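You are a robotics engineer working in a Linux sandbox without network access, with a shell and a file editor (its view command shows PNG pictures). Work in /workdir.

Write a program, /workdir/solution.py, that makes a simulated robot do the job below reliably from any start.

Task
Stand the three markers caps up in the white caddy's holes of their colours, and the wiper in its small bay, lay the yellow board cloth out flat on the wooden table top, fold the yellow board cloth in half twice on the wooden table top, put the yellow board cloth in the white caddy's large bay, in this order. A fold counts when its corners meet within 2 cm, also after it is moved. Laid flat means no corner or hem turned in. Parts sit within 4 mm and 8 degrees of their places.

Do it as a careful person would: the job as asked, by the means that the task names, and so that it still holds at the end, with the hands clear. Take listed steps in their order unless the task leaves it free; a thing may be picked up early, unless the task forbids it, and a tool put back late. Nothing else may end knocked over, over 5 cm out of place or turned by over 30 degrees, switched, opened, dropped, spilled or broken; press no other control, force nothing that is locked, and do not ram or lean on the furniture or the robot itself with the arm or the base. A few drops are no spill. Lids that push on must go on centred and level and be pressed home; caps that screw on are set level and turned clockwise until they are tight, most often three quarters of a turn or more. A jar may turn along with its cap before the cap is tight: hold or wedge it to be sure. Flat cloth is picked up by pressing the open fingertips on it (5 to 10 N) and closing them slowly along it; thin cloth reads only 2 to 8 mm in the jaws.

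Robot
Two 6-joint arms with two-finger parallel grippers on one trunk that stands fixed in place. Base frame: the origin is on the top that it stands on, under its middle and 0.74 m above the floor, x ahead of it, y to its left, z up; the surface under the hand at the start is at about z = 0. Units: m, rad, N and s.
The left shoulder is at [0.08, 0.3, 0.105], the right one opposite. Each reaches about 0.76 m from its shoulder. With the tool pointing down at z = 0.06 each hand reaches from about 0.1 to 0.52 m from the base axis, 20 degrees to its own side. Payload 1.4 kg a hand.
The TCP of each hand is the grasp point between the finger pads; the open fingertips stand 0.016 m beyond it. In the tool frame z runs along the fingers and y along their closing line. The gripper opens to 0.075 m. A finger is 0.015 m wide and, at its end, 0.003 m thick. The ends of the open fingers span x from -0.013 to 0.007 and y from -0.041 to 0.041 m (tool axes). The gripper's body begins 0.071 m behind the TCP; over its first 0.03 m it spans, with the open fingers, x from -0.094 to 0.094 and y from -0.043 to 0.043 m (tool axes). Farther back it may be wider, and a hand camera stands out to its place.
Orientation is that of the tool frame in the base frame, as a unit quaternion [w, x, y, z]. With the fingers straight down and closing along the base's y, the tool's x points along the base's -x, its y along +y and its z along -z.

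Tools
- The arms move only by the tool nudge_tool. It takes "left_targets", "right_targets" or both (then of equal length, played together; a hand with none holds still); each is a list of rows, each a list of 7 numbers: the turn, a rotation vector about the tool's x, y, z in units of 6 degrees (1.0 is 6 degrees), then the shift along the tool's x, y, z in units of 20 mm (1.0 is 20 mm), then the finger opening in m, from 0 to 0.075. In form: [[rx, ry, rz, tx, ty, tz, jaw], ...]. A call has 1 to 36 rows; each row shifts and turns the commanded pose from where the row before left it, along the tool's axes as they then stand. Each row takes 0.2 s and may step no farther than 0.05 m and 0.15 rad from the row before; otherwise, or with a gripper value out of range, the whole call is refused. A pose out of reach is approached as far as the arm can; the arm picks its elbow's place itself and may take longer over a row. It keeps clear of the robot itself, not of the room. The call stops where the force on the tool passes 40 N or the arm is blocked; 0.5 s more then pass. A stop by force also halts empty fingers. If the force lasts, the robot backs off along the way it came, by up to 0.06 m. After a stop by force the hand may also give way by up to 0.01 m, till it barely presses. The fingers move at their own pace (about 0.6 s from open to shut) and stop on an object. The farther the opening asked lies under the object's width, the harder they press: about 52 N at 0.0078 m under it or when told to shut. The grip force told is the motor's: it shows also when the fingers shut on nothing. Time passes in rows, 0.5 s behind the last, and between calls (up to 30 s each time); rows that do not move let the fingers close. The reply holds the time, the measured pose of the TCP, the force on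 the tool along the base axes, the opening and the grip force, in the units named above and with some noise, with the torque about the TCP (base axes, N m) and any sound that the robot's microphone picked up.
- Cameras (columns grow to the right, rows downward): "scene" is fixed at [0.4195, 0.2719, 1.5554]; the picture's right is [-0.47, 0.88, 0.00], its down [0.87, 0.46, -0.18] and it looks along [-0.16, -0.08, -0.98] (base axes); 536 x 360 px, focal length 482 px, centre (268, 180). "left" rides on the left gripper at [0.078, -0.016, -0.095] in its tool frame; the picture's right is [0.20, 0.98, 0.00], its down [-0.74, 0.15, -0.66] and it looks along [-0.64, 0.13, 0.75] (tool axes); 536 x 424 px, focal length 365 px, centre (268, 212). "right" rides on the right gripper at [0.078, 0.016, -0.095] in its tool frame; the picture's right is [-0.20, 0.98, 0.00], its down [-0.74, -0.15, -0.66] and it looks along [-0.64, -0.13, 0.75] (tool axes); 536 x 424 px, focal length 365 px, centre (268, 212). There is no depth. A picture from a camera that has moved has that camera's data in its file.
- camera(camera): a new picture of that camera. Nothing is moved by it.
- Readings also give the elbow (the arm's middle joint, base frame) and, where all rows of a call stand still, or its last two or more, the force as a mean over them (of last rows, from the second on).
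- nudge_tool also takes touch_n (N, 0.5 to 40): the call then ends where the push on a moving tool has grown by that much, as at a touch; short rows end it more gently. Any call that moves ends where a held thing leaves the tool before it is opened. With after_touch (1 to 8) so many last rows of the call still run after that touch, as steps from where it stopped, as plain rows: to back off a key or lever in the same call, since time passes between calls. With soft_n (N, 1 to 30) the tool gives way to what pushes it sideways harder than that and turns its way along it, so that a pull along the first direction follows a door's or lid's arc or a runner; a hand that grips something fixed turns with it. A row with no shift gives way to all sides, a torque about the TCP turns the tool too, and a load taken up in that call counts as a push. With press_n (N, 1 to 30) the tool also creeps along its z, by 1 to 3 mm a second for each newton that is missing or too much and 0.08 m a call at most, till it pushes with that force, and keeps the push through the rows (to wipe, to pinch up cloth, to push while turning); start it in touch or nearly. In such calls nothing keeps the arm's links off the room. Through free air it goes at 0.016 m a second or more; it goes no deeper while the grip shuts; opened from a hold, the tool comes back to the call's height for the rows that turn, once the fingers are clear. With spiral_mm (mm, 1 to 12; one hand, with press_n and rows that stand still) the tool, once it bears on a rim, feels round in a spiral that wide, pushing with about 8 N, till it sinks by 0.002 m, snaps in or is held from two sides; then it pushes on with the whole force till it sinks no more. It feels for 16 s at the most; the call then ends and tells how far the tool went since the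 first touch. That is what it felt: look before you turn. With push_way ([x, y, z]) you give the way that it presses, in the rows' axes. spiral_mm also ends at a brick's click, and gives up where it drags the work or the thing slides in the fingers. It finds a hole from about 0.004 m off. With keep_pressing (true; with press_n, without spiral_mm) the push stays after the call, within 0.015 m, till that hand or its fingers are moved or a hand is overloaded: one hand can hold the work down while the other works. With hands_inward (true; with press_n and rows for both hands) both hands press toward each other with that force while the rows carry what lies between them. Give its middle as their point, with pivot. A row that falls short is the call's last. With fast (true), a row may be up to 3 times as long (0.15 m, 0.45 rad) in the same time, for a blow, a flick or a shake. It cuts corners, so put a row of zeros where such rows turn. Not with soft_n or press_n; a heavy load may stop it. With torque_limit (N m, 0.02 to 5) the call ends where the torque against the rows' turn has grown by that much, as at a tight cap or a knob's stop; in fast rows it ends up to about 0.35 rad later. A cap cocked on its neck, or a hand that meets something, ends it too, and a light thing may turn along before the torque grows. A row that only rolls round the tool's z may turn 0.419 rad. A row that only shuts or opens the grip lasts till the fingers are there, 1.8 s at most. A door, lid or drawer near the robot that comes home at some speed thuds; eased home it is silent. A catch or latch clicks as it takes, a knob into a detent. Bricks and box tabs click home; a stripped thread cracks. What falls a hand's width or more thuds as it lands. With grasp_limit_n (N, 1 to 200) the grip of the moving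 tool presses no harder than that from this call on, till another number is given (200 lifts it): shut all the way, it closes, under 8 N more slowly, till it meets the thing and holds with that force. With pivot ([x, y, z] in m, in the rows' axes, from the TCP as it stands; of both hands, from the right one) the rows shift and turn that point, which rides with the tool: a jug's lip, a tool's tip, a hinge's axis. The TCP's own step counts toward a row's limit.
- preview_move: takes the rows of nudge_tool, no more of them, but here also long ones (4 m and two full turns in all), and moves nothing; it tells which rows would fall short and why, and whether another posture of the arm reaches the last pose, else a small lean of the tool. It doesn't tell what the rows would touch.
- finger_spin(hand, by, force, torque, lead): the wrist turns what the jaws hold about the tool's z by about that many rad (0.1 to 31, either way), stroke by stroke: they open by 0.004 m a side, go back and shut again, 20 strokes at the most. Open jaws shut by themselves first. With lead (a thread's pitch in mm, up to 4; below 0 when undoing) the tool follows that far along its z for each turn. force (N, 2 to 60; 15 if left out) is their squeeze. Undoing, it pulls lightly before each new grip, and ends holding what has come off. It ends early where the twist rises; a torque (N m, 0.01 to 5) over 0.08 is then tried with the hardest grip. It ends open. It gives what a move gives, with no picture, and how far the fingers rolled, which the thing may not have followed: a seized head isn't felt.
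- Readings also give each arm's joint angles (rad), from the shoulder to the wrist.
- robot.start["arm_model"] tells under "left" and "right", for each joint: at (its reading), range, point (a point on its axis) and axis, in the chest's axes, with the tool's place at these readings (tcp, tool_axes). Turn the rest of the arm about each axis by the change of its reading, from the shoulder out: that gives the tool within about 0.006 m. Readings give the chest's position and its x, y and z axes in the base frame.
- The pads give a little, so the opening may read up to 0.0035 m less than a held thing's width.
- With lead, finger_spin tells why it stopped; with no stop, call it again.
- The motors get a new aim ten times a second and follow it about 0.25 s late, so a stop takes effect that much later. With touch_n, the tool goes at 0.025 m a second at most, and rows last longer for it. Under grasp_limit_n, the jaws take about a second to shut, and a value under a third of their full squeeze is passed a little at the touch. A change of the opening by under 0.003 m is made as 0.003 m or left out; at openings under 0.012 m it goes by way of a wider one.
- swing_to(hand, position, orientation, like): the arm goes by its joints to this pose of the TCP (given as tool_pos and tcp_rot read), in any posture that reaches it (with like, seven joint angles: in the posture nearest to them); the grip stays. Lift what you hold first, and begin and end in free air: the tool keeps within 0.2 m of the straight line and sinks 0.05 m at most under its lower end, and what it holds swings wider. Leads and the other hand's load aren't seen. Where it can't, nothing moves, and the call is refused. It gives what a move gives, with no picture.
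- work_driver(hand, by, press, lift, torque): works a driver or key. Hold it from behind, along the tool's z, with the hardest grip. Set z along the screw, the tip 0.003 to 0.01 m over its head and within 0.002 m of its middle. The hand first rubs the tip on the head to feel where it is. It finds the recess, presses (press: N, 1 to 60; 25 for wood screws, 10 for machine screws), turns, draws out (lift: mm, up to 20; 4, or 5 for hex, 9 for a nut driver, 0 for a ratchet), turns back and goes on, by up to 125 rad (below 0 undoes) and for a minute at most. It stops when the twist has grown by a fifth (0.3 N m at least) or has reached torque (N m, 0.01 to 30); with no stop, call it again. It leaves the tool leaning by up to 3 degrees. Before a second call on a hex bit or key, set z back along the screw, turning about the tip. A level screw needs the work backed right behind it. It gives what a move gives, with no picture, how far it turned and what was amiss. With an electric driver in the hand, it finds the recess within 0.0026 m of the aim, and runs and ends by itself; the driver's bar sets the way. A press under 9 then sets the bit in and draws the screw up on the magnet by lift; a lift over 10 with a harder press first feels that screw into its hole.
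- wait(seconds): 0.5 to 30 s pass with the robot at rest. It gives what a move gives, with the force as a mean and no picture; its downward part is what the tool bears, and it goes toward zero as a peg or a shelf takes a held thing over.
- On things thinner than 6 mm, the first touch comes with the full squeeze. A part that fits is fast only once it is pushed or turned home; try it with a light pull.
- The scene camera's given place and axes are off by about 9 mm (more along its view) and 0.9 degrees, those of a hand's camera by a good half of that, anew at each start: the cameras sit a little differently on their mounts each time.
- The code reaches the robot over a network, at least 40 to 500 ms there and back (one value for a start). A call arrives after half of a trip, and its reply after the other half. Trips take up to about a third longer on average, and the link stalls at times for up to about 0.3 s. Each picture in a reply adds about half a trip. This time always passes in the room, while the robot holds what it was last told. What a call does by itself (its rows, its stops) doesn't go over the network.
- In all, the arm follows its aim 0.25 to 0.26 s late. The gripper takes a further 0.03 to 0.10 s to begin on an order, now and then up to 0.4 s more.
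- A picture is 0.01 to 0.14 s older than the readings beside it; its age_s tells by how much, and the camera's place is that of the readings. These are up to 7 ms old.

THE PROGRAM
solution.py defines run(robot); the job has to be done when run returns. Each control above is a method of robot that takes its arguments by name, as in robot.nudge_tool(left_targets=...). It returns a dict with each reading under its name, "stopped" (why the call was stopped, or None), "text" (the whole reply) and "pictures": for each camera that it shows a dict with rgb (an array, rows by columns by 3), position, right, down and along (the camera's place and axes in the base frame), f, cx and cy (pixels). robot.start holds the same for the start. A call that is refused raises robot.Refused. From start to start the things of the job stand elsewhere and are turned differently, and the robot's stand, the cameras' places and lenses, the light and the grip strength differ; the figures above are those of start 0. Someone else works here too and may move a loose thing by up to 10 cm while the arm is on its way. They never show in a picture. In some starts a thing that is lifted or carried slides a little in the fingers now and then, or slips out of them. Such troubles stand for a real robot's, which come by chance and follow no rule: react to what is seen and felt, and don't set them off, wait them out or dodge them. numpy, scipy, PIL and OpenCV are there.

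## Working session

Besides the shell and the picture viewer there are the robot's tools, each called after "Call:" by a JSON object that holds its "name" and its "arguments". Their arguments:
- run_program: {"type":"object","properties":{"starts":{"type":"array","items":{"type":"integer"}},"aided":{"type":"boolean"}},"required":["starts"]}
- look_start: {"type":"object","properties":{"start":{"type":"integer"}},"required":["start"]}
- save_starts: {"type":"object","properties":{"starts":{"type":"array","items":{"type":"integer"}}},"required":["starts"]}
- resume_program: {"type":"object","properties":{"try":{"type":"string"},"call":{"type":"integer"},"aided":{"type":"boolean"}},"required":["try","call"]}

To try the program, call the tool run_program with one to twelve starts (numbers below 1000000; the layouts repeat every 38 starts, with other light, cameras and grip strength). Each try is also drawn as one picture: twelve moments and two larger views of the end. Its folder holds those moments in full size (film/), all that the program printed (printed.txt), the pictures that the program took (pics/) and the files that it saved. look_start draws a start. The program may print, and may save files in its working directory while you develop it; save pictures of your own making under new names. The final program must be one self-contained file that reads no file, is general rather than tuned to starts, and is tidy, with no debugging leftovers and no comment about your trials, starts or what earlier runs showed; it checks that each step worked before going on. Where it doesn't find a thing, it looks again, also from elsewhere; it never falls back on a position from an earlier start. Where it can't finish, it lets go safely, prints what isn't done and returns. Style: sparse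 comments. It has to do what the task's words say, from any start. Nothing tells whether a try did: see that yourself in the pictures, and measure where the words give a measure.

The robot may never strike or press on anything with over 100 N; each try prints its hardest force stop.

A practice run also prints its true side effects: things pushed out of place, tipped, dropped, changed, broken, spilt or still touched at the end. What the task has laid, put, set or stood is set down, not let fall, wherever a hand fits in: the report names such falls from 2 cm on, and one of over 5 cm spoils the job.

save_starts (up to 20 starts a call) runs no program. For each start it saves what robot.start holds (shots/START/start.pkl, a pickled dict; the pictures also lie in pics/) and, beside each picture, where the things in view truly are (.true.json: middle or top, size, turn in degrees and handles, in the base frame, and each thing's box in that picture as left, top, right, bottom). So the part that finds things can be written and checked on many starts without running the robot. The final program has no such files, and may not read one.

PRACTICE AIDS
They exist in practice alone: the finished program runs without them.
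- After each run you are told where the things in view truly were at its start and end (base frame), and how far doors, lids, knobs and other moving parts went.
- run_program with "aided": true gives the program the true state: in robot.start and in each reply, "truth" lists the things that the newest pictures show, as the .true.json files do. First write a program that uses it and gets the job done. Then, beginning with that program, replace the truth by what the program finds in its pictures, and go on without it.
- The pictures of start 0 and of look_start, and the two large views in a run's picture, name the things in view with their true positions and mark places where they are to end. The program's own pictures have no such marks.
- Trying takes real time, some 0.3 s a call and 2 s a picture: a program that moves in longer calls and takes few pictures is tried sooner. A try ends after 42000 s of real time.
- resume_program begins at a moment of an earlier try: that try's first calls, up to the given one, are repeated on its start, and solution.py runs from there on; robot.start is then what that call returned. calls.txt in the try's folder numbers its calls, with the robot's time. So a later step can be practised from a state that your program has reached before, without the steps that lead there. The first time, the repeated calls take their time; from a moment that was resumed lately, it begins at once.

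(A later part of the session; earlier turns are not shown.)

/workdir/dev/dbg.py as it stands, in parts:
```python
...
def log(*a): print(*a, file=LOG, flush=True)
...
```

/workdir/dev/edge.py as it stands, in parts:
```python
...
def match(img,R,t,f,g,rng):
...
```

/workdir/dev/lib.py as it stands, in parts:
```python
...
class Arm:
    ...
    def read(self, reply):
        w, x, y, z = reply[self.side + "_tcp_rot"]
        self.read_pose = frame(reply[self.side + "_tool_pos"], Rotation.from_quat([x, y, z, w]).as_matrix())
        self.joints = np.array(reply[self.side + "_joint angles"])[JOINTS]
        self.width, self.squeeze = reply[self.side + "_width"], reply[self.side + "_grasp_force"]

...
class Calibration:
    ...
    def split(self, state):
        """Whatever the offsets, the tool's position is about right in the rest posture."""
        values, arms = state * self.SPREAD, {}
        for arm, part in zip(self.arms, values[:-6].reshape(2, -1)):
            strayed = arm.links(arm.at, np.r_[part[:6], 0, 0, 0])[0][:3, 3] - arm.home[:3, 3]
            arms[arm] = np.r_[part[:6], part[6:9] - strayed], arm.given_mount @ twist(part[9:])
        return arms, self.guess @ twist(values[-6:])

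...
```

View /workdir/view/a.png

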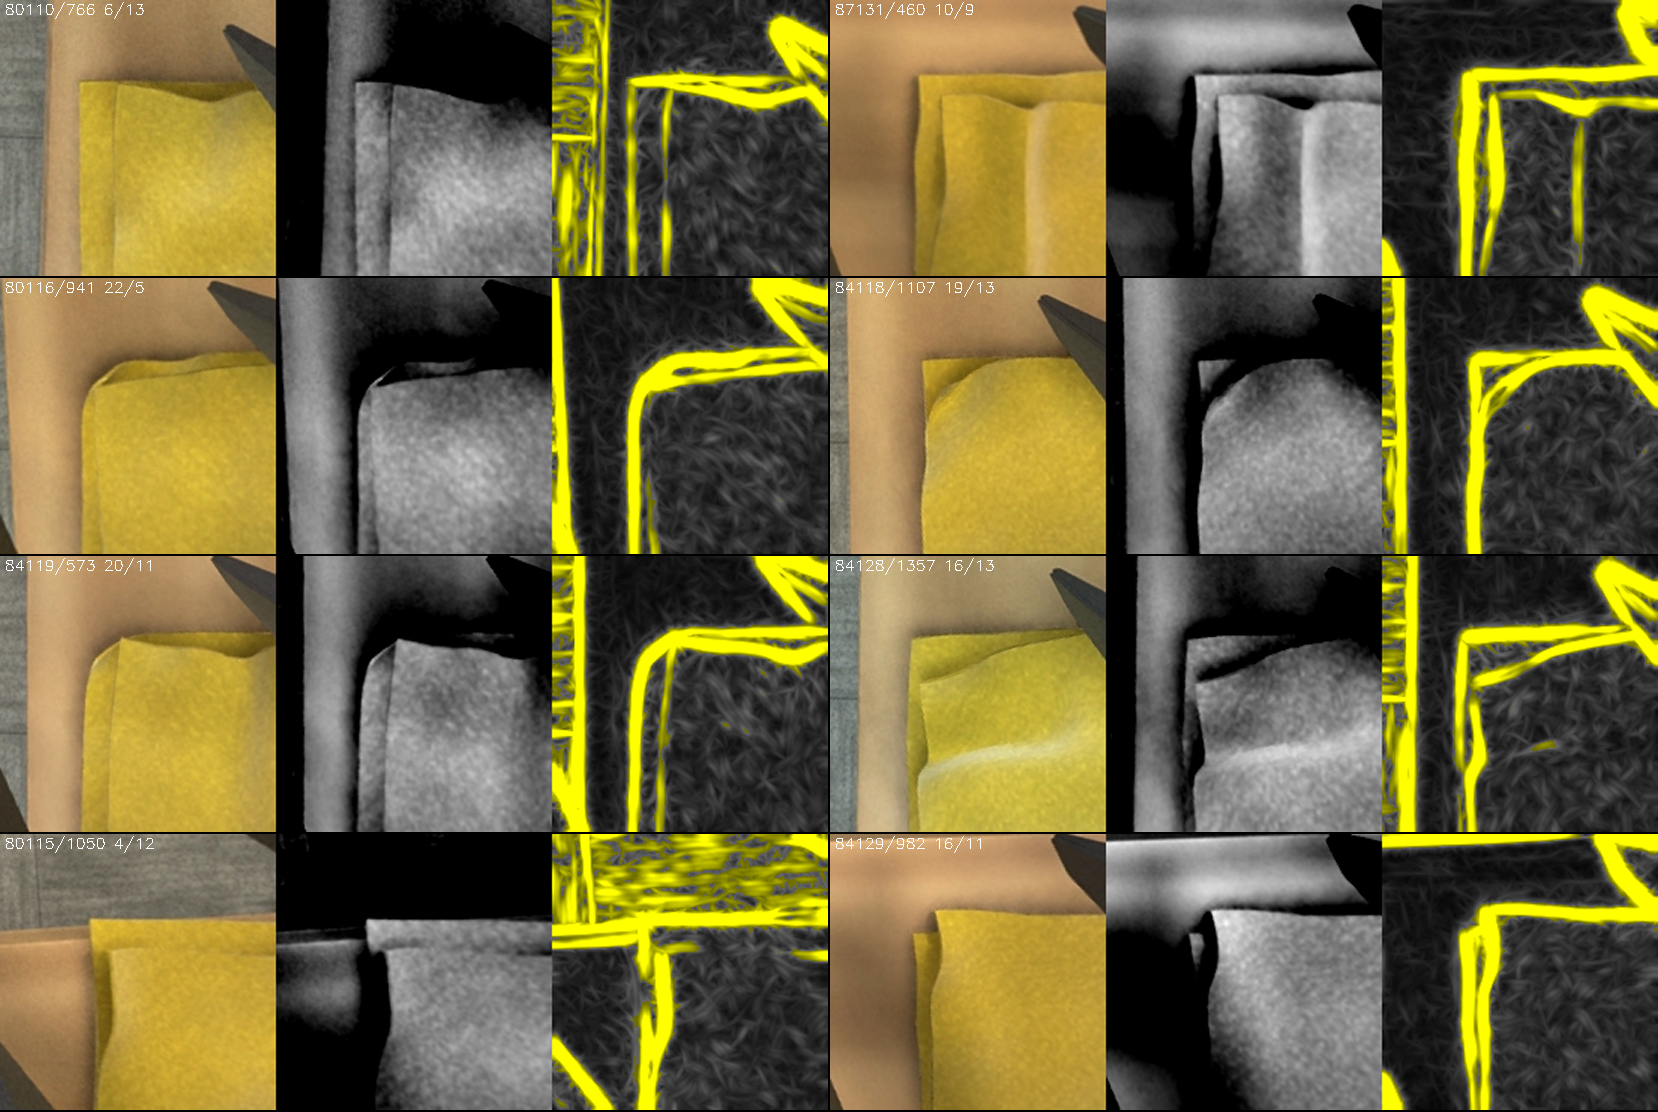

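```bash
cd /workdir && cat dev/src/b_motion.py; for s in 132 133 135 141; do grep -B7 '!! hover an arm' runs/087_start$s/log.txt | grep -v "miss\|TRUTH\|fit" | cut -c1-200 | head -24; echo; done
```

```text
CLUTTER_TOP, ARM_GAP = 0.095, 0.125
PARK = {"left": rad(45), "right": rad(5)}
HAND_POINTS = np.array([(x, y * side, z) for side in (-1, 1) for x, y, z in (
    (0, 0.04, TIP), (-0.094, 0.043, -0.071), (0.1, 0.043, -0.071), (0.11, 0.03, -0.11), (-0.04, 0.04, -0.18))])


def as_rows(poses, jaws):
    steps = [inverse(a) @ b for a, b in zip(poses, poses[1:])]
    return [np.r_[rotvec(step[:3, :3]) / rad(6), step[:3, 3] / 0.02, min(jaw, JAW_OPEN)].tolist() for step, jaw in zip(steps, jaws)]


class Body:
    """Moves the arms through true poses and keeps their readings."""

    def __init__(self, robot):
        self.robot = robot
        self.left, self.right = Arm("left", robot.start), Arm("right", robot.start)
        self.reply = robot.start
        self.posts = []

    def call(self, tool, **arguments):
        reply = getattr(self.robot, tool)(**arguments)
        if "clock" in reply:
            self.reply = reply
            self.left.read(reply)
            self.right.read(reply)
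        return reply

    def play(self, paths, openings=None, **options):
        """Runs paths of read poses, one row a pose. Returns why it stopped early, or None."""
        rows = {}
        for arm, path in paths.items():
            jaws = [arm.jaw] * len(path) if openings is None else arm.jaw * np.array(openings)
            rows[arm.side + "_targets"], arm.jaw = as_rows([arm.read_pose] + path, jaws), jaws[-1]
        for first in range(0, len(next(iter(rows.values()))), 36):
            stopped = self.call("nudge_tool", **{k: v[first:first + 36] for k, v in rows.items()}, **options)["stopped"]
            if stopped:
                return stopped
        return None

    def follow(self, routes, speed, spin=0.66, **options):
        """Runs equally long lists of joint readings together, in rows that start and end softly."""
        curves = {arm: [arm.read_pose] + [arm.forward(joints) for joints in route] for arm, route in routes.items()}
        cost = np.max([[max(distance(a[:3, 3], b[:3, 3]) / speed, np.linalg.norm(rotvec(a[:3, :3].T @ b[:3, :3])) / spin, 1e-6)
                        for a, b in zip(curve, curve[1:])] for curve in curves.values()], 0)
        times = np.r_[0, np.cumsum(cost)]
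        count = int(np.ceil(times[-1] / 0.2))
        weights = np.ones(count + 1 if count > 1 else 1)
        weights[[0, -1]] = 0.5
        marks = np.interp(np.cumsum(weights) / weights.sum() * times[-1], times, np.arange(len(times)))
        indices = np.minimum(marks.astype(int), len(cost) - 1)
        stopped = self.play({arm: [blend(curve[i], curve[i + 1], m - i) for i, m in zip(indices, marks)]
                             for arm, curve in curves.items()}, **options)
        if not stopped and max(distance(arm.read_pose[:3, 3], curve[-1][:3, 3]) for arm, curve in curves.items()) > 0.035:
            return "the arm fell short"
        return stopped

    def glide(self, routes, speed=0.15, **options):
        """Straight lines through the true poses of each arm's route."""
        return self.follow({arm: arm.trace([arm.pose] + route, arm.joints) for arm, route in routes.items()}, speed, **options)

    def go(self, arm, *route, speed=0.15, **options):
        return self.glide({arm: list(route)}, speed, **options)

    def allows(self, arm, route):
        """Whether the hand can follow the route, with room to spare toward its base."""
        route = [shifted(pose, 0.008 * unit(arm.base - at_height(pose[:3, 3], 0))) for pose in route]
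        try:
            poses = [arm.forward(joints) for joints in arm.trace([arm.pose] + route, arm.joints)]
        except Setback:
            return False
        rows = as_rows([arm.read_pose] + poses, [arm.jaw] * len(poses))
        return "short" not in self.robot.preview_move(**{arm.side + "_targets": rows})["text"]

    def miss(self, arm, goal):
        """How far, seen from above, the load or else the TCP is from where the goal would have it."""
        points = arm.load if len(arm.load) else np.zeros((1, 3))
        return np.linalg.norm((apply(arm.pose, points) - apply(goal, points))[:, :2], axis=1).max()

    def settle(self, arm, goal, tolerance=0.001, tries=4):
        """Friction holds each joint back, but by the same amount whenever it comes from the same side."""
        route = arm.trace([arm.pose, goal, shifted(goal, -0.01 * UP)], arm.joints)
        joints, side = route[3], np.sign(route[-1] - route[3])
        if np.abs(joints - arm.joints).max() > 0.06:
            self.follow({arm: route[:3] + [joints - 0.02 * side]}, 0.1)
        for _ in range(tries):
            self.play({arm: [arm.forward(joints - back * side) for back in (0.018, 0.018, 0.011, 0.005, 0)]})
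            if self.miss(arm, goal) < tolerance and abs(arm.position[2] - goal[2, 3]) < 0.003:
                break

    def grip(self, jaws, rows=1, **options):
        for arm, jaw in jaws.items():
            arm.jaw = jaw
        return self.play({arm: [arm.read_pose] * rows for arm in jaws}, **options)

    def gap(self, left, right):
        """The distance between the arms at these joint readings."""
        return np.linalg.norm(self.left.skeleton(left)[:, None] - self.right.skeleton(right), axis=2).min()

    def headroom(self, arm, joints):
        """How far the hand and its load are above whatever may stand on the table."""
        points = apply(arm.true_pose(joints), np.r_[HAND_POINTS, arm.load])
        tops = np.full(len(points), CLUTTER_TOP)
        for post in self.posts:
            tops = np.maximum(tops, post[2] + np.minimum(0.015, 0.15 - 1.4 * np.linalg.norm(points[:, :2] - post[:2], axis=1)))
        return float((points[:, 2] - tops).min())

    def over_posts(self, pose):
        """The pose, raised if the fingers would come near a standing marker."""
        return shifted(pose, 0.055 * UP * any(distance(pose[:2, 3], post[:2]) < 0.085 for post in self.posts))

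    def rise(self, arm, joints):
        """Joint readings on the way straight up from these ones until the hand is clear."""
        route, start = [joints], arm.true_pose(joints)
        for height in np.arange(0.015, 0.2, 0.015):
            if self.headroom(arm, route[-1]) > 0:
                break
            pose = arm.within_reach(shifted(start, UP * height), route[-1], margin=0.0)
            route.append(arm.solve(pose, route[-1], margin=0.0))
        return route

    def passage(self, arm, start, goal):
        """Joint readings that lead up from the start, over everything and down to the goal."""
        up, down = self.rise(arm, start), self.rise(arm, goal)[::-1]
        shares = np.linspace(0, 1, 21)[1:-1, None]
        for hump in np.arange(0, 0.8, 0.05):
            over = up[-1] + shares * (down[0] - up[-1]) - hump * np.sin(np.pi * shares) * np.eye(6)[1]
            if min(self.headroom(arm, joints) for joints in over) > -0.005:
                break
        return up[1:] + list(over) + down

    def rehearse(self, legs):
        """The routes for these goals in turn, and how near they bring the arms to each other."""
        now, plan, gaps = {arm: arm.joints for arm in (self.left, self.right)}, [], []
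        for leg in legs:
            routes = {arm: self.passage(arm, now[arm], goal) for arm, goal in leg.items()}
            longest = max(map(len, routes.values()))
            plan.append({arm: route + route[-1:] * (longest - len(route)) for arm, route in routes.items()})
            for k in range(longest):
                now.update({arm: route[k] for arm, route in plan[-1].items()})
                gaps.append(self.gap(*now.values()))
        return min(gaps), plan

    def parking(self, arm):
        return arm.solve(pointing(arm.base + 0.2 * heading(PARK[arm.side]) + 0.14 * UP, PARK[arm.side], 0.2))

    def travel(self, goals, speed=0.22):
        """Takes each arm to a pose or to joint readings, from free air to free air. An empty hand gives way."""
        goals = {arm: goal if np.ndim(goal) == 1 else arm.solve(goal) for arm, goal in goals.items()}
        if any(goal is None for goal in goals.values()):
            raise Setback("a place is out of reach")
        singly = [{arm: goal} for arm, goal in goals.items()]
        orders = [[goals]] + [singly, singly[::-1]] * (len(goals) > 1)
        orders += [[{arm: self.parking(arm)}] + sorted(singly, key=lambda leg: arm in leg)
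                   for arm in (self.right, self.left) if arm.jaw > 0 and list(goals) != [arm]]
        for _ in range(3):
            plans = []
            for legs in orders:
                plans.append(self.rehearse(legs))
                if plans[-1][0] > min(ARM_GAP, self.gap(self.left.joints, self.right.joints) - 0.005):
                    break
            stopped = None
            for routes in max(plans, key=lambda plan: plan[0])[1]:
                stopped = stopped or self.follow(routes, speed)
            if not stopped:
                return
        raise Setback(f"an arm was stopped on its way: {stopped}")

    def park(self, *arms):
        for arm in arms:
            arm.jaw = JAW_OPEN
        self.travel({arm: self.parking(arm) for arm in arms})
695 t1450.5 l3 [315.2 183.  122. ] w74.9 g0 f2 roll0.3   
696 camera left
  tip (array([333, 143]), 'in', 167, np.True_)
697 t1453.5 l11 [303.2 151.3 121.6] w25.2 g0 f-2 roll1.0   left hand out of reach, approached as far as the arm can: row 5 (row 5: the arm would meet the other arm; short by 0.005 m and 0.087 rad)
698 t1454.8 l8 [303.3 151.3 121.7] w25.2 g0 f-0 roll0.9   left hand out of reach, approached as far as the arm can: row 1 (row 1: the arm would meet the other arm; short by 0.003 m and 0.052 rad)
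699 t1456.0 l8 [303.3 151.3 121.7] w25.2 g0 f-1 roll0.9   left hand out of reach, approached as far as the arm can: row 1 (row 1: the arm would meet the other arm; short by 0.004 m and 0.052 rad)
  !! hover an arm was stopped on its way: the arm fell short
--
1225 t2519.6 l3 [301.9 127.6 124.6] w74.9 g0 f-2 roll-0.2   left hand out of reach, approached as far as the arm can: row 3 (row 3: the arm would meet the other arm; short by 0.023 m and 0.07 rad)
1226 camera left
  tip (array([317,  94]), 'in', 131, np.True_)
1227 t2522.1 l7 [303.2 126.7 124.8] w25.2 g0 f-1 roll-0.2   left hand out of reach, approached as far as the arm can: row 1 (row 1: the arm would meet the other arm; short by 0.004 m and 0.052 rad)
1228 t2523.3 l7 [303.3 126.7 124.8] w25.2 g0 f-0 roll-0.2   left hand out of reach, approached as far as the arm can: row 1 (row 1: the arm would meet the other arm; short by 0.004 m and 0.052 rad)
1229 t2524.6 l7 [303.3 126.6 124.8] w25.2 g0 f-1 roll-0.2   left hand out of reach, approached as far as the arm can: row 1 (row 1: the arm would meet the other arm; short by 0.004 m and 0.052 rad)
  !! hover an arm was stopped on its way: the arm fell short

795 t1287.9 l3 [288.2 108.9 125.7] w75.0 g0 f-1 roll-0.1   
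796 camera left
  tip (array([313,  97]), 'in', 143, np.True_)
797 t1289.6 l9 [287.9 108.3 125.6] w25.0 g0 f0 roll-0.1   left hand out of reach, approached as far as the arm can: row 1 (row 1: the arm would meet the other arm; short by 0.002 m and 0.07 rad)
798 t1290.5 l9 [287.9 108.3 125.6] w25.0 g0 f0 roll-0.1   left hand out of reach, approached as far as the arm can: row 1 (row 1: the arm would meet the other arm; short by 0.002 m and 0.07 rad)
799 t1291.3 l9 [287.9 108.3 125.6] w25.0 g0 f-0 roll-0.1   left hand out of reach, approached as far as the arm can: row 1 (row 1: the arm would meet the other arm; short by 0.002 m and 0.07 rad)
  !! hover an arm was stopped on its way: the arm fell short
--
840 t1354.5 l3 [310.6 114.9 124.9] w75.0 g0 f-3 roll-0.3   left hand out of reach, approached as far as the arm can: row 2 (row 2: the arm would meet the other arm; short by 0.004 m and 0.017 rad)
841 camera left
  tip (array([331,  85]), 'in', 135, np.True_)
842 t1356.1 l8 [311.5 113.8 124.8] w25.3 g0 f-0 roll-0.2   left hand out of reach, approached as far as the arm can: row 1 (row 1: the arm would meet the other arm; short by 0.003 m and 0.052 rad)
843 t1357.0 l8 [311.4 113.8 124.8] w25.3 g0 f1 roll-0.2   left hand out of reach, approached as far as the arm can: row 1 (row 1: the arm would meet the other arm; short by 0.002 m and 0.052 rad)
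844 t1357.9 l8 [311.4 113.9 124.8] w25.3 g0 f1 roll-0.2   left hand out of reach, approached as far as the arm can: row 1 (row 1: the arm would meet the other arm; short by 0.003 m and 0.052 rad)
  !! hover an arm was stopped on its way: the arm fell short
--
879 t1422.0 l3 [311.6 175.3 124.3] w75.0 g0 f2 roll0.1   
880 camera left
  tip (array([309, 168]), 'in', 172, np.True_)
881 t1423.6 l12 [303.3 170.8 123.7] w24.8 g0 f1 roll0.2   left hand out of reach, approached as far as the arm can: row 3 (row 3: the arm would meet the other arm; short by 0.006 m and 0.122 rad)
882 t1424.5 l10 [303.2 170.3 123.9] w24.8 g0 f1 roll0.2   left hand out of reach, approached as far as the arm can: row 1 (row 1: the arm would meet the other arm; short by 0.003 m and 0.07 rad)
883 t1425.3 l10 [303.1 170.3 123.9] w24.8 g0 f1 roll0.2   left hand out of reach, approached as far as the arm can: row 1 (row 1: the arm would meet the other arm; short by 0.003 m and 0.07 rad)
  !! hover an arm was stopped on its way: the arm fell short
--

236 t404.2 l4 [306.7 259.  124.5] w74.9 g0 f-2 roll-0.2   
237 camera left
  tip (array([341, 259]), 'in', 173, np.True_)
238 t406.9 l10 [313.5 236.4 123. ] w25.0 g0 f-0 roll1.9   left hand out of reach, approached as far as the arm can: row 8 (row 8: the arm would meet the other arm; short by 0.011 m and 0.105 rad)
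239 t407.9 l4 [313.5 236.4 123. ] w25.0 g0 f-1 roll1.9   left hand out of reach, approached as far as the arm can: row 1 (row 1: the arm would meet the other arm; short by 0.002 m and 0.052 rad)
240 t409.0 l4 [313.5 236.5 123. ] w25.0 g0 f0 roll1.9   left hand out of reach, approached as far as the arm can: row 1 (row 1: the arm would meet the other arm; short by 0.001 m and 0.052 rad)
  !! hover an arm was stopped on its way: the arm fell short
--
507 t852.0 l3 [305.6 191.  126.3] w74.9 g0 f2 roll0.1   
508 camera left
  tip (array([371, 152]), 'in', 170, np.False_)
509 t854.0 l10 [313.3 169.2 125.6] w25.2 g0 f1 roll0.6   left hand out of reach, approached as far as the arm can: row 4 (row 4: the arm would meet the other arm; short by 0.005 m and 0.07 rad)
510 t854.9 l7 [313.  168.8 125.5] w25.2 g0 f-0 roll0.8   left hand out of reach, approached as far as the arm can: row 1 (row 1: the arm would meet the other arm; short by 0.005 m and 0.07 rad)
511 t855.9 l7 [313.  168.8 125.5] w25.2 g0 f-0 roll0.8   left hand out of reach, approached as far as the arm can: row 1 (row 1: the arm would meet the other arm; short by 0.005 m and 0.07 rad)
  !! hover an arm was stopped on its way: the arm fell short
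--
753 t1278.3 l3 [307.4 188.5 123.5] w74.9 g0 f1 roll0.1   
754 camera left
  tip (array([343, 205]), 'in', -177, np.True_)
755 t1280.8 l12 [306.8 181.3 122.9] w25.4 g0 f2 roll1.4   left hand out of reach, approached as far as the arm can: row 7 (row 7: the arm would meet the other arm; short by 0.001 m and 0.07 rad)
756 t1281.8 l6 [306.7 181.4 122.8] w25.4 g0 f0 roll1.5   left hand out of reach, approached as far as the arm can: row 1 (row 1: the arm would meet the other arm; short by 0.001 m and 0.07 rad)
757 t1283.0 l6 [306.7 181.2 122.7] w25.4 g0 f1 roll1.5   left hand out of reach, approached as far as the arm can: row 1 (row 1: the arm would meet the other arm; short by 0.001 m and 0.07 rad)
  !! hover an arm was stopped on its way: the arm fell short

1276 t2177.7 l3 [307.7 181.8 124.3] w75.0 g0 f1 roll0.2   
1277 camera left
  tip (array([351, 180]), 'in', 136, np.True_)
1278 t2179.7 l7 [309.1 179.3 121.9] w25.4 g0 f-0 roll1.4   left hand out of reach, approached as far as the arm can: row 4 (row 4: the arm would meet the other arm; short by 0.002 m and 0.122 rad)
1279 t2180.7 l5 [309.2 179.3 121.9] w25.4 g0 f-0 roll1.4   left hand out of reach, approached as far as the arm can: row 1 (row 1: the arm would meet the other arm; short by 0.002 m and 0.052 rad)
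1280 t2181.8 l5 [309.2 179.3 121.9] w25.4 g0 f-1 roll1.4   left hand out of reach, approached as far as the arm can: row 1 (row 1: the arm would meet the other arm; short by 0.001 m and 0.052 rad)
  !! hover an arm was stopped on its way: the arm fell short
```

```bash
cd /workdir && cat > dev/t90.py <<'EOF'
# slips: stage, the calls before, and what set_down did
import re,glob,sys
for d in sorted(sum([glob.glob(f'runs/{r}_start*') for r in sys.argv[1].split(',')],[])):
    L=open(d+'/log.txt').read().splitlines(); stage=None
    for i,l in enumerate(L):
        if l.startswith('== '): stage=l.split()[1]
        if 'slipped out' in l:
            calls=[x for x in L[max(i-12,0):i] if re.match(r'\d+ t\d',x)][-2:]
            short=lambda x:' '.join('%s[%s] w%s'%(a,' '.join('%d'%float(v) for v in p.split()),w) for a,p,w in re.findall(r' ([lr])\d+ \[(.*?)\] w([-\d.]+)',x))
            after=[x for x in L[i:i+40] if 'TRUTH measured' in x][:1]
            print(d[-3:],calls[-1].split()[0],stage,'|',short(calls[0]),'->',short(calls[-1]),'|', 'left' if 'left the' in calls[-1] or 'slipped' in calls[-1] else '', after and after[0][17:90])
EOF
python3 dev/t90.py 080,084,087
```

```text
106 1124 lay | l[541 247 349] w0.3 r[541 29 347] w2.1 -> l[219 239 26] w0.1 r[211 33 30] w2.1 |  [[[275, 251, 15], [183, 21, 1], [459, -21, 1], [461, 264, 18]], 0.91, 0.0
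113 256 unfurl | r[425 165 335] w1.8 -> l[407 240 451] w2.1 r[411 103 351] w0.0 | left [[[247, 145, 1], [214, 199, 1], [282, 138, 1], [337, 182, 4]], 0.2, 0.058
113 943 lay | l[369 172 36] w1.4 -> l[539 251 356] w0.0 r[539 29 345] w1.8 |  [[[133, 189, 10], [278, 179, 1], [315, 111, 7], [215, 68, 30]], 0.45, 0.0
115 261 lay | l[543 267 365] w0.3 r[544 21 338] w1.5 -> l[373 257 142] w0.0 r[397 32 160] w1.5 | left [[[237, 33, 4], [468, -69, 10], [500, 97, -137], [423, 234, 6]], 0.59, 0.
115 874 lay | l[196 238 46] w0.3 r[186 32 35] w2.4 -> l[545 229 339] w0.0 r[541 18 337] w2.5 | left [[[299, 114, 7], [367, 72, 15], [332, -18, 1], [306, 23, 38]], 0.22, 0.06
116 560 lay | l[535 227 356] w1.5 r[538 12 353] w0.4 -> l[333 227 76] w1.5 r[326 13 78] w0.0 | left [[[328, 276, 7], [507, 302, -117], [503, 18, -152], [395, 31, 13]], 0.54,
116 753 fold_once | l[185 200 44] w1.9 -> l[266 210 89] w1.9 r[281 2 90] w0.0 | left [[[340, 252, 23], [430, 262, 1], [466, -23, 1], [292, 12, 16]], 0.67, 0.0
117 399 lay | l[419 180 37] w1.7 -> l[540 253 357] w0.0 r[539 7 344] w1.5 | left [[[223, 5, 19], [287, -27, 1], [426, 61, 1], [363, 53, 11]], 0.25, 0.046]
117 1398 lay | l[446 99 36] w1.7 -> l[538 251 363] w0.0 r[541 9 350] w0.6 |  []
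119 1118 lay | l[474 225 33] w2.0 r[472 26 31] w0.3 -> l[540 225 353] w2.0 r[543 19 347] w0.0 |  [[[264, 151, 1], [204, 121, 16], [316, 200, 1], [465, 111, 5]], 0.31, 0.0
122 190 lay | l[364 156 38] w1.9 -> l[541 247 359] w0.4 r[536 26 351] w0.0 |  [[[202, 140, 39], [344, 105, 15], [410, 183, 1], [308, 66, 11]], 0.27, 0.
122 1326 lay | l[479 218 166] w0.4 r[499 17 103] w1.5 -> l[447 223 263] w0.0 r[455 12 256] w1.5 |  [[[332, 147, 1], [392, 190, 17], [263, 8, 1], [226, 116, 1]], 0.37, 0.063
124 503 lay | r[446 8 31] w0.3 -> l[425 206 293] w0.0 r[428 21 292] w0.3 | left [[[162, 81, 1], [284, 142, 1], [459, 133, 1], [329, 19, 1]], 0.32, 0.052]
124 741 lay | l[398 174 36] w0.3 -> l[380 234 228] w0.0 r[297 35 232] w1.7 | left [[[394, 17, 4], [281, 83, 3], [355, 147, 1], [224, 110, 41]], 0.22, 0.055
124 825 lay | l[539 228 352] w1.7 r[541 11 344] w0.3 -> l[356 230 91] w1.7 r[348 18 91] w0.0 | left [[[200, 133, 1], [392, 85, 3], [517, 70, -97], [439, 289, 1]], 0.72, 0.02
124 1079 lay | l[536 225 357] w0.3 r[537 16 355] w1.7 -> l[215 227 27] w0.0 r[217 25 25] w1.7 |  [[[155, 65, 3], [294, 262, 5], [430, 320, 3], [432, 107, 3]], 0.72, 0.032
125 830 lay | l[535 227 353] w1.5 r[536 3 354] w0.9 -> l[305 224 69] w1.5 r[299 14 64] w0.0 | left [[[500, 340, -69], [502, 59, -144], [363, -14, 1], [297, 267, 13]], 0.64,
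128 538 lay | l[535 215 356] w1.5 r[539 26 352] w0.3 -> l[218 212 27] w1.5 r[209 32 25] w0.0 |  [[[194, 143, 3], [191, -76, 7], [462, -40, 1], [402, 194, 2]], 0.72, 0.05
128 646 lay | l[538 222 355] w0.3 r[538 21 345] w1.5 -> l[209 220 28] w0.0 r[219 27 23] w1.5 |  [[[188, 256, 1], [206, -10, 1], [499, -20, 2], [479, 267, 5]], 0.96, 0.01
128 706 lay | l[377 129 34] w1.5 -> l[360 195 205] w0.0 r[266 25 207] w1.5 | left [[[328, 85, 3], [213, 136, 12], [336, 73, 2], [286, 267, 1]], 0.24, 0.057
129 198 lay | l[538 214 352] w1.8 r[539 19 352] w0.9 -> l[215 216 26] w1.8 r[223 18 24] w0.0 | left [[[470, 321, 1], [517, 34, -18], [234, -17, 1], [188, 250, 1]], 0.98, 0.0
130 999 lay | l[425 100 35] w0.2 -> l[540 260 357] w0.0 r[542 15 346] w1.5 |  [[[364, 141, 12], [335, 113, 1], [297, 161, 18], [233, 155, 57]], 0.26, 0
132 229 lay | l[537 231 361] w0.3 r[539 7 347] w0.3 -> l[208 230 24] w0.3 r[218 20 31] w0.0 |  [[[209, -22, 1], [502, -15, 1], [492, 282, 1], [198, 263, 9]], 0.98, 0.00
132 420 lay | l[461 196 32] w1.8 r[452 -9 29] w0.3 -> l[538 226 352] w1.8 r[537 14 347] w0.0 |  [[[292, 154, 1], [204, 171, 24], [282, 269, 4], [438, 172, 1]], 0.36, 0.0
132 567 lay | l[532 227 353] w0.3 r[534 13 354] w1.4 -> l[534 226 350] w0.0 r[534 14 351] w1.4 | left [[[243, 83, 11], [329, 142, 22], [384, 99, 1], [333, 107, 24]], 0.2, 0.05
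132 1103 lay | l[539 226 349] w1.4 r[538 17 354] w0.3 -> l[274 227 58] w1.4 r[270 22 51] w0.0 | left [[[260, 264, 2], [517, 292, -38], [518, 15, -83], [298, -15, 1]], 0.78, 0
133 191 lay | l[536 221 354] w2.0 r[542 19 352] w0.3 -> l[219 218 28] w2.0 r[214 27 28] w0.0 |  [[[205, -26, 1], [500, -11, 1], [480, 280, 1], [208, 250, 26]], 0.98, 0.0
133 335 lay | l[408 182 34] w0.3 -> l[368 231 207] w0.0 r[278 17 210] w2.0 | left [[[391, 62, 1], [215, 241, 22], [364, 64, 13], [221, 114, 29]], 0.27, 0.0
133 449 lay | l[415 158 35] w0.8 -> l[378 218 223] w0.0 r[286 9 224] w1.5 | left [[[392, 29, 9], [247, 260, 19], [382, 52, 1], [233, 126, 51]], 0.29, 0.06
133 520 lay | l[451 245 37] w1.3 r[455 43 25] w0.3 -> l[541 225 354] w0.5 r[538 11 354] w0.0 |  [[[206, 152, 5], [262, 147, 1], [415, 154, 8], [347, 164, 20]], 0.23, 0.0
133 678 lay | l[475 216 35] w0.3 r[461 13 24] w1.5 -> l[428 222 311] w0.0 r[419 11 307] w1.5 | left [[[215, 68, 32], [249, 142, 1], [427, 105, 5], [374, 111, 5]], 0.28, 0.05
133 1253 lay | l[434 252 34] w1.5 r[447 49 25] w0.3 -> l[539 225 353] w1.5 r[541 10 356] w0.0 |  [[[211, 149, 24], [270, 172, 1], [457, 146, 22], [241, 162, 7]], 0.22, 0.
133 1313 unfurl | r[361 43 201] w1.5 -> l[510 333 343] w1.8 r[469 32 343] w0.0 | left [[[406, 209, 1], [322, 112, 2], [241, 137, 36], [316, 70, 1]], 0.27, 0.04
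133 1481 lay | l[464 220 32] w1.3 r[416 34 31] w0.8 -> l[537 217 354] w1.0 r[538 16 357] w0.0 | left []
134 216 lay | l[533 226 351] w0.8 r[532 34 359] w1.1 -> l[300 227 72] w0.8 r[298 38 66] w0.0 | left []
136 1104 lay | l[460 221 32] w1.6 r[466 16 32] w0.8 -> l[460 221 35] w1.6 r[465 15 31] w0.0 | left [[[486, -23, 2], [480, 265, 3], [189, 268, 1], [205, -8, 20]], 0.98, 0.02
137 1164 unfurl | r[364 53 299] w1.9 -> l[412 258 435] w1.5 r[388 50 342] w0.0 | left [[[220, 124, 50], [259, 104, 5], [285, 142, 1], [223, 130, 58]], 0.19, 0.
139 424 lay | l[422 164 34] w0.4 -> l[386 227 231] w0.0 r[304 10 228] w1.2 | left [[[368, 33, 1], [267, 220, 23], [365, 62, 18], [212, 128, 42]], 0.27, 0.0
139 506 lay | l[446 189 34] w1.6 r[368 -8 32] w1.6 -> l[535 228 357] w0.0 r[536 8 355] w1.6 | left [[[291, 123, 14], [315, 132, 1], [344, 89, 1], [208, 72, 3]], 0.25, 0.048
139 794 lay | l[535 228 355] w0.4 r[538 11 350] w0.4 -> l[539 227 350] w0.0 r[540 12 344] w0.4 | left [[[189, 128, 24], [268, 178, 14], [425, 86, 6], [334, 81, 4]], 0.29, 0.04
140 448 lay | l[536 228 358] w0.9 r[537 12 353] w0.7 -> l[210 228 30] w0.4 r[210 18 23] w0.0 |  [[[205, 270, 1], [502, 275, 1], [505, -19, 0], [212, -24, 1]], 1.0, 0.006
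141 457 lay | r[391 34 34] w1.5 -> l[413 203 259] w0.0 r[402 23 250] w1.5 | left [[[196, 114, 1], [356, 26, 11], [350, 164, 3], [357, 50, 10]], 0.32, 0.03
```

```bash
cd /workdir && cat > dev/t91.py <<'EOF'
# lays: widths at the start and at the top, and slips
import re,glob,sys,numpy as np,collections
rows=[]
for d in sorted(sum([glob.glob(f'runs/{r}_start*') for r in sys.argv[1].split(',')],[])):
    L=open(d+'/log.txt').read().splitlines(); W={}; row=None; kind=None
    for i,l in enumerate(L):
        if l.startswith('== '):
            if row: rows.append(row); row=None
            if l.split()[1]=='lay': row=dict(run=d[-3:],n=l.split()[3],kind=kind,w0=dict(W),seq=[],slip=None)
            kind=l.split()[1]
        if re.match(r'\d+ t\d',l):
            G=re.findall(r' ([lr])\d+ \[(.*?)\] w([-\d.]+)',l)
            for a,p,w in G: W[a]=float(w)
            if row and not row['slip'] and len(G)==2 and max(W.values())<6: row['seq'].append(dict(W))
        if 'slipped out' in l and row and not row['slip']: row['slip']=''.join(a for a in 'lr' if W[a]<0.15)
        if row and l.startswith('  quad') and 'share' not in row: row['share']=float(l.split()[1])
B=[0,0.55,1.25,9]
for kind in ('spread','unfurl'):
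  for a in 'lr':
    for lo,hi in zip(B,B[1:]):
        G=[r for r in rows if r['kind']==kind and lo<=r['w0'][a]<hi]
        if G: print(kind,a,lo,hi,'n',len(G),'slips',sum(a in (r['slip'] or '') for r in G),'share %.2f'%np.mean([r.get('share',0) for r in G]))
print('both thin',collections.Counter((r['kind'],r['slip']) for r in rows if max(r['w0'].values())<1.25),'of',len(rows))
print('both thin at top',collections.Counter((r['kind'],r['slip']) for r in rows if r['seq'] and max(r['seq'][0].values())<1.25),'of',len(rows))
print([(r['run'],r['n'],r['w0'],r['seq'][:2],r['slip']) for r in rows if r['seq'] and max(r['seq'][0].values())<1.25 and max(r['w0'].values())>=1.25])
EOF
python3 dev/t91.py 080,084,087; tail -30 runs/080_start117/log.txt | cut -c1-170; tail -22 runs/087_start133/log.txt | cut -c1-170
```

```text
spread l 0 0.55 n 20 slips 9 share 0.48
spread l 0.55 1.25 n 23 slips 0 share 0.87
spread l 1.25 9 n 415 slips 1 share 0.89
spread r 0 0.55 n 18 slips 7 share 0.54
spread r 0.55 1.25 n 36 slips 6 share 0.68
spread r 1.25 9 n 404 slips 3 share 0.90
unfurl l 0 0.55 n 12 slips 5 share 0.38
unfurl l 0.55 1.25 n 27 slips 2 share 0.60
unfurl l 1.25 9 n 232 slips 4 share 0.67
unfurl r 0 0.55 n 1 slips 1 share 0.00
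unfurl r 0.55 1.25 n 25 slips 0 share 0.64
unfurl r 1.25 9 n 245 slips 0 share 0.66
both thin Counter({('unfurl', None): 8, ('spread', None): 2, ('spread', 'l'): 2, ('spread', 'r'): 2, ('unfurl', 'l'): 1}) of 729
both thin at top Counter({('unfurl', None): 9, ('spread', None): 5, ('spread', 'r'): 5, ('unfurl', 'l'): 2, ('spread', 'l'): 2, ('unfurl', 'r'): 1}) of 729
[('106', '174', {'r': 1.6, 'l': 0.6}, [{'r': 0.8, 'l': 0.6}, {'r': 0.6, 'l': 0.6}], None), ('117', '1397', {'r': 0.6, 'l': 1.7}, [{'r': 0.6, 'l': 0.0}], 'l'), ('122', '189', {'r': 0.4, 'l': 1.9}, [{'r': 0.0, 'l': 0.4}], 'r'), ('127', '798', {'r': 0.5, 'l': 1.6}, [{'r': 0.5, 'l': 0.5}, {'r': 0.5, 'l': 0.5}], None), ('129', '448', {'r': 1.2, 'l': 1.4}, [{'r': 1.2, 'l': 0.7}, {'r': 1.2, 'l': 0.7}], None), ('131', '350', {'r': 0.8, 'l': 1.6}, [{'r': 0.8, 'l': 0.4}, {'r': 0.8, 'l': 0.4}], None), ('132', '227', {'r': 1.8, 'l': 0.3}, [{'r': 0.3, 'l': 0.3}, {'r': 0.0, 'l': 0.3}], 'r'), ('133', '519', {'r': 0.3, 'l': 1.3}, [{'r': 0.0, 'l': 0.5}], 'r'), ('133', '1480', {'r': 0.8, 'l': 1.3}, [{'r': 0.0, 'l': 1.0}], 'r')]
1386 t2074.9 l1 [255.3 313.4  45.4] w39.7 g0 f1 roll-0.0   
1387 t2076.1 l3 [253.8 313.6  94.7] w39.7 g0 f-3 roll-0.0   
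1388 t2078.1 l7 [387.  164.1 127.5] w74.7 g0 f-3 roll-0.1   
1389 camera left
1390 t2079.5 l3 [436.1 112.2 124.6] w74.7 g0 f-4 roll0.2   
1391 camera left
  TRUTH tip [[[484, 97, 1], [273, 200, 32], [289, 282, 1], [204, 81, 37]], 0.55, 0.04]
  tip (array([485,  97]), 'in', 143, np.True_)
1392 t2082.0 l8 [451.3  92.1  50.3] w28.7 g0 f2 roll2.1   
1393 camera left
  sight [447, 90, 0] [0, -3, 0]
  TRUTH hover [[[484, 97, 1], [273, 200, 32], [289, 282, 1], [204, 81, 37]], 0.55, 0.04]
1394 t2083.5 l4 [449.4  93.5  16.3] w28.7 g0 f4 roll2.7   
1395 t2084.5 l2 [449.4  93.5  15.9] w28.7 g0 f7 roll2.7 {'press_n': 6, 'push_way': [-2.835487506848435e-18, -0.048849769795497607, 0.9988061373404384]}  
1396 t2085.5 l1 [445.4  92.3  18.6] w1.7 g58 f3 roll2.3 {'press_n': 6, 'push_way': [-2.835487506848435e-18, -0.048849769795497607, 0.9988061373404384]}  
1397 t2086.6 l3 [446.3  99.5  36.7] w1.7 g59 f1 roll3.2   
SCOOP {'kind': 'unfurl', 'arm': 'l', 'n': 1397, 'depth': 21, 'gap': 8, 'tilt': 2.8, 'io': -0.63, 'lean': 0, 'true_tilt': 2.7, 'true_gap': 8.1, 'z': -0.1, 'w': 1.7, 'held'
== lay call 1397 23:27:55
1398 t2091.5 l20 [538.5 251.8 363. ] w0.0 g57 f1 roll-38.0 r20 [541.8   9.1 350.6] w0.6 g58 f5 roll-32.8   
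  !! carry the cloth slipped out
== set_down call 1398 23:28:08
1399 t2095.4 l20 [298.8 214.2 254.9] w0.0 g44 f-1 roll-21.9 r20 [302.2  22.1 258.2] w0.6 g58 f-1 roll-14.8  stopped in row 13 (left hand): the held thing left the tool; t
1400 t2097.8 l9 [239.3 220.9  54.8] w0.0 g44 f0 roll-0.0 r9 [233.4  20.6  61.3] w0.6 g58 f2 roll0.6   
1401 t2099.0 l1 [239.4 220.6  54.4] w40.1 g0 f0 roll-0.1 r1 [232.4  19.2  60.4] w39.5 g0 f2 roll0.7   
1402 t2100.2 l3 [237.4 221.  102.5] w40.1 g0 f-3 roll0.3 r3 [233.3  19.3 106. ] w39.5 g0 f-2 roll0.6   
  !! put_away time
== set_down call 1402 23:28:26
1403 t2100.9 l1 [237.6 220.9 102.4] w40.1 g0 f-1 roll0.3 r1 [233.6  19.3 106.2] w39.5 g0 f-0 roll0.6   
1404 t2102.1 l3 [236.  215.7 153.9] w40.1 g0 f-1 roll-1.8 r3 [234.2  23.2 154.9] w39.5 g0 f-1 roll-3.0   
1405 t2105.1 l12 [198.2 439.3 140.4] w75.0 g0 f0 roll-0.4 r12 [ 257.9 -280.   140.3] w74.5 g0 f-1 roll0.1   
  sight [425, 31, 0] [0, 0, 0]
  TRUTH hover [[[486, 256, 1], [195, 291, 8], [210, 18, 4], [405, -12, 12]], 0.85, 0.029]
1477 t2412.9 l4 [474.9 218.2  17.9] w25.3 g0 f6 roll-2.4 r4 [422.9  31.2  19.3] w25.3 g0 f-0 roll2.6   
1478 t2414.0 l2 [474.8 218.1  17.9] w25.3 g0 f6 roll-2.4 r2 [422.7  31.6  16.3] w25.3 g0 f2 roll2.6 {'press_n': 6, 'push_way': [0.29237170472259044, 3.473593946025416e-18
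1479 t2415.8 l1 [472.5 218.5  19.3] w1.3 g59 f7 roll-2.8 r1 [423.7  33.1  16.3] w0.8 g59 f6 roll2.3 {'press_n': 6, 'push_way': [0.29237170472259044, 3.473593946025416e-18
1480 t2417.1 l3 [464.4 220.7  32.4] w1.3 g59 f-1 roll-4.1 r3 [416.6  34.6  31.1] w0.8 g59 f-1 roll3.1   
SCOOP {'kind': 'spread', 'arm': 'l', 'n': 1480, 'depth': 16, 'gap': 9, 'tilt': 2.8, 'io': -1.0, 'lean': 16, 'true_tilt': 2.4, 'true_gap': 7.0, 'z': 1.8, 'w': 1.3, 'held':
SCOOP {'kind': 'spread', 'arm': 'r', 'n': 1480, 'depth': 16, 'gap': 9, 'tilt': 2.8, 'io': -0.53, 'lean': 17, 'true_tilt': 2.6, 'true_gap': 9.4, 'z': 0.1, 'w': 0.8, 'held'
== lay call 1480 04:15:06
1481 t2421.3 l14 [537.3 217.7 354.9] w1.0 g59 f-0 roll39.6 r14 [538.   16.2 357.4] w0.0 g42 f0 roll-37.2  stopped in row 14 (right hand): the held thing left the tool; th
  !! carry the cloth slipped out
== set_down call 1481 04:15:17
1482 t2422.3 r1 [537.8  16.4 357.4] w30.0 g0 f-0 roll-37.2   
1483 t2426.2 r15 [ 263.  -281.1  142.7] w75.0 g0 f-0 roll0.3   
1484 t2430.9 l20 [231.5 117.1  57.1] w1.0 g59 f1 roll1.1   
1485 t2432.0 l1 [230.8 117.9  56.2] w40.0 g0 f1 roll0.9 r1 [ 262.2 -282.5  142.7] w40.0 g0 f0 roll0.3   
1486 t2433.2 l3 [229.1 117.2 102.1] w40.0 g0 f-1 roll0.4 r3 [ 259.2 -282.2  189.9] w40.0 g0 f-2 roll0.3   
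  !! put_away time
== set_down call 1486 04:15:38
1487 t2434.1 l1 [229.2 117.1 102.1] w40.0 g0 f-1 roll0.4 r1 [ 259.2 -282.3  189.9] w40.0 g0 f-1 roll0.3   
1488 t2435.3 l3 [229.9 118.2 151.3] w40.0 g0 f-2 roll0.4 r3 [ 256.2 -284.2  238.5] w40.0 g0 f-3 roll0.2   
1489 t2440.2 l21 [202.  440.9 140. ] w75.0 g0 f3 roll-0.3 r21 [ 260.6 -281.7  143. ] w75.0 g0 f0 roll-0.0   
```

```bash
cd /workdir && grep -A28 '== lay call 2[01]' runs/087_start134/log.txt | cut -c1-190 | head -60; cat dev/t76.py; python3 dev/t76.py 080,084,087 | head -60
```

```text
== lay call 214 03:05:55
215 t406.3 l13 [533.3 226.9 351.9] w0.8 g51 f-5 roll38.2 r13 [532.1  34.2 359. ] w1.1 g51 f3 roll-35.6   
216 t410.4 l16 [300.  227.   72.6] w0.8 g51 f-1 roll0.7 r16 [298.7  38.   66.3] w0.0 g39 f0 roll0.5  stopped in row 13 (right hand): the held thing left the tool; the comm 
  !! carry the cloth slipped out
== set_down call 216 03:06:37
217 t411.7 l1 [300.1 227.1  72.6] w39.8 g0 f0 roll0.7 r1 [298.4  38.2  66.5] w40.0 g0 f-0 roll0.5   
218 t413.2 l3 [299.7 227.  120. ] w39.8 g0 f-0 roll0.4 r3 [298.6  37.6 112.4] w40.0 g0 f-1 roll0.9   
219 t415.4 l6 [271.  248.  127.5] w74.8 g0 f0 roll0.6 r6 [170.9 -21.8 126.9] w75.0 g0 f1 roll-0.2   
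220 camera left
221 camera right
222 t419.9 l13 [399.5 266.2 125.7] w74.8 g0 f-0 roll0.4 r13 [372.5 -26.4 127.3] w75.0 g0 f-4 roll-0.6   
223 camera left
224 camera right
225 camera scene
226 t423.5 l4 [279.1 243.9 125.3] w74.8 g0 f1 roll0.3   
227 camera left
228 camera scene
229 t426.8 l6 [272.3 376.4 123.5] w74.8 g0 f1 roll-0.2   
230 camera left
231 camera scene
232 t430.2 l7 [187.6 482.9 126.1] w74.8 g0 f2 roll0.0   
233 camera left
234 camera scene
235 t435.4 l16 [206.9 129.  124.8] w74.8 g0 f0 roll-0.0   
236 camera left
237 camera scene
238 t440.6 l16 [206.2 585.9 178.9] w74.8 g0 f-4 roll-0.1   
239 camera left
240 camera scene
import re,glob,sys,numpy as np,collections
G=collections.defaultdict(list)
for d in sorted(sum([glob.glob(f'runs/{r}_start*') for r in sys.argv[1].split(',')],[])):
    for l in open(d+'/log.txt'):
        if l.startswith('SCOOP'):
            s=eval(l[6:]); G[(s['kind'],s['arm'],'far' if s['io']<-.3 else 'near' if s['io']>.3 else 'side',s['depth'])].append(s)
for k in sorted(G):
    S=G[k]
    if len(S)>=4: print(k,len(S),'held %.2f'%np.mean([s['held'] for s in S]),*['%s %.1f+-%.1f'%(n,np.mean([s[n] for s in S]),np.std([s[n] for s in S])) for n in ('true_tilt','true_gap','z','lean')],'w',np.histogram([s['w'] for s in S],[-1,.15,.9,1.3,1.6,1.9,2.3,9])[0])
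('fold_again', 'l', 'side', 23) 18 held 1.00 true_tilt 4.6+-0.1 true_gap 9.2+-0.9 z 0.6+-0.6 lean 0.0+-0.0 w [0 0 0 0 2 9 7]
('fold_once', 'l', 'near', 16) 109 held 0.88 true_tilt 2.7+-0.2 true_gap 9.7+-0.9 z 3.4+-1.0 lean 16.6+-0.5 w [13 13  2 24 50  7  0]
('fold_once', 'l', 'near', 20) 5 held 0.60 true_tilt 2.7+-0.1 true_gap 8.9+-1.0 z 2.6+-0.8 lean 16.2+-0.4 w [2 0 0 1 0 1 1]
('fold_once', 'r', 'near', 16) 102 held 0.96 true_tilt 2.7+-0.2 true_gap 9.7+-0.8 z 2.1+-1.0 lean 16.3+-0.5 w [ 4 11  2 30 51  3  1]
('fold_once', 'r', 'side', 16) 7 held 1.00 true_tilt 2.8+-0.2 true_gap 9.7+-0.6 z 2.6+-1.3 lean 16.1+-0.3 w [0 3 0 1 2 1 0]
('spread', 'l', 'far', 16) 219 held 0.84 true_tilt 2.6+-0.2 true_gap 9.2+-1.1 z 0.5+-0.9 lean 16.5+-0.5 w [34 28  3 60 72 21  1]
('spread', 'l', 'far', 18) 33 held 0.70 true_tilt 2.6+-0.2 true_gap 9.3+-1.0 z 0.2+-1.0 lean 16.5+-0.5 w [10  2  3  1 13  4  0]
('spread', 'l', 'far', 20) 10 held 0.90 true_tilt 2.6+-0.2 true_gap 9.7+-0.6 z 0.3+-1.0 lean 16.4+-0.5 w [1 1 0 4 2 2 0]
('spread', 'l', 'far', 21) 135 held 0.98 true_tilt 2.7+-0.2 true_gap 8.1+-0.9 z 0.9+-0.8 lean 16.5+-0.5 w [ 3  1  1 19 79 32  0]
('spread', 'l', 'near', 16) 73 held 0.84 true_tilt 2.7+-0.2 true_gap 9.6+-1.3 z 3.7+-3.0 lean 16.7+-0.5 w [12  2  2 10 26 18  3]
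('spread', 'l', 'near', 18) 12 held 0.83 true_tilt 2.8+-0.2 true_gap 9.5+-1.0 z 2.9+-0.9 lean 16.5+-0.5 w [2 1 0 4 3 2 0]
('spread', 'l', 'near', 21) 39 held 0.97 true_tilt 2.7+-0.2 true_gap 8.8+-1.1 z 3.6+-3.5 lean 16.6+-0.5 w [ 1  1  0  5 16  9  7]
('spread', 'r', 'far', 16) 218 held 0.63 true_tilt 2.5+-0.6 true_gap 9.7+-2.3 z 0.6+-3.4 lean 20.0+-5.0 w [81 23 11 29 54 20  0]
('spread', 'r', 'far', 18) 80 held 0.55 true_tilt 2.4+-0.5 true_gap 10.5+-2.0 z 0.6+-2.1 lean 19.6+-4.6 w [36  3  2 12 17  9  1]
('spread', 'r', 'far', 20) 36 held 0.61 true_tilt 2.5+-0.6 true_gap 10.1+-2.4 z 0.6+-1.8 lean 19.7+-5.0 w [14  2  0  5  7  8  0]
('spread', 'r', 'far', 21) 134 held 0.90 true_tilt 2.5+-0.4 true_gap 9.0+-1.7 z -0.4+-1.0 lean 20.8+-5.1 w [13  5  2 25 42 46  1]
('spread', 'r', 'far', 22) 14 held 0.64 true_tilt 2.2+-0.5 true_gap 11.0+-1.9 z 0.9+-1.9 lean 21.9+-5.3 w [5 1 0 0 4 4 0]
('spread', 'r', 'far', 25) 13 held 0.92 true_tilt 2.4+-0.4 true_gap 9.3+-1.1 z -0.0+-0.9 lean 21.5+-6.7 w [1 0 0 0 1 9 2]
('spread', 'r', 'near', 16) 55 held 0.91 true_tilt 2.8+-0.2 true_gap 9.3+-1.5 z 2.8+-3.8 lean 16.3+-0.5 w [ 5  3  2 12 22  8  3]
('spread', 'r', 'near', 18) 4 held 1.00 true_tilt 2.8+-0.1 true_gap 9.2+-0.7 z 2.5+-0.5 lean 16.8+-0.4 w [0 0 0 2 1 1 0]
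('spread', 'r', 'near', 21) 26 held 0.92 true_tilt 2.8+-0.2 true_gap 8.4+-1.0 z 3.0+-3.4 lean 16.3+-0.5 w [2 0 0 4 9 9 2]
('spread', 'r', 'side', 16) 19 held 0.84 true_tilt 2.9+-0.2 true_gap 8.5+-0.9 z 2.8+-1.6 lean 16.7+-0.5 w [3 0 0 3 6 7 0]
('spread', 'r', 'side', 18) 4 held 0.75 true_tilt 2.8+-0.1 true_gap 8.1+-0.4 z 2.5+-1.4 lean 16.5+-0.5 w [1 0 0 0 1 2 0]
('spread', 'r', 'side', 21) 14 held 1.00 true_tilt 2.9+-0.2 true_gap 7.5+-1.5 z 3.3+-1.3 lean 16.6+-0.5 w [0 0 0 1 2 5 6]
('unfurl', 'l', 'far', 16) 187 held 0.88 true_tilt 2.8+-0.2 true_gap 8.6+-1.0 z 0.5+-2.6 lean 0.0+-0.0 w [23 24  9 25 86 18  2]
('unfurl', 'l', 'far', 18) 23 held 0.70 true_tilt 2.8+-0.2 true_gap 8.8+-2.5 z 1.9+-8.8 lean 0.0+-0.0 w [7 2 0 7 3 4 0]
('unfurl', 'l', 'far', 20) 7 held 0.57 true_tilt 2.5+-0.8 true_gap 10.1+-3.9 z 8.3+-19.6 lean 0.1+-0.3 w [3 0 0 1 1 2 0]
('unfurl', 'l', 'far', 21) 85 held 0.96 true_tilt 2.8+-0.2 true_gap 7.9+-0.9 z 0.6+-1.0 lean 0.0+-0.0 w [ 3  2  1 10 43 23  3]
('unfurl', 'l', 'far', 22) 20 held 0.80 true_tilt 0.5+-0.9 true_gap 20.0+-3.9 z 3.8+-1.5 lean 0.0+-0.0 w [4 0 0 1 2 8 5]
('unfurl', 'l', 'far', 28) 203 held 0.98 true_tilt 3.5+-0.2 true_gap 8.7+-1.3 z 1.6+-1.4 lean 0.0+-0.0 w [ 5  0  1  6 30 95 66]
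('unfurl', 'l', 'side', 18) 97 held 0.58 true_tilt 0.0+-0.1 true_gap 18.0+-0.7 z 5.7+-3.0 lean 0.3+-1.2 w [41  0  0  6 11 30  9]
('unfurl', 'l', 'side', 22) 41 held 0.56 true_tilt 0.1+-0.2 true_gap 21.4+-0.8 z 5.7+-2.7 lean 0.6+-1.5 w [17  1  0  1  3  9 10]
('unfurl', 'l', 'side', 28) 24 held 1.00 true_tilt 3.5+-0.1 true_gap 8.7+-1.1 z 1.0+-1.2 lean 0.0+-0.0 w [ 0  0  0  1  9 11  3]
```

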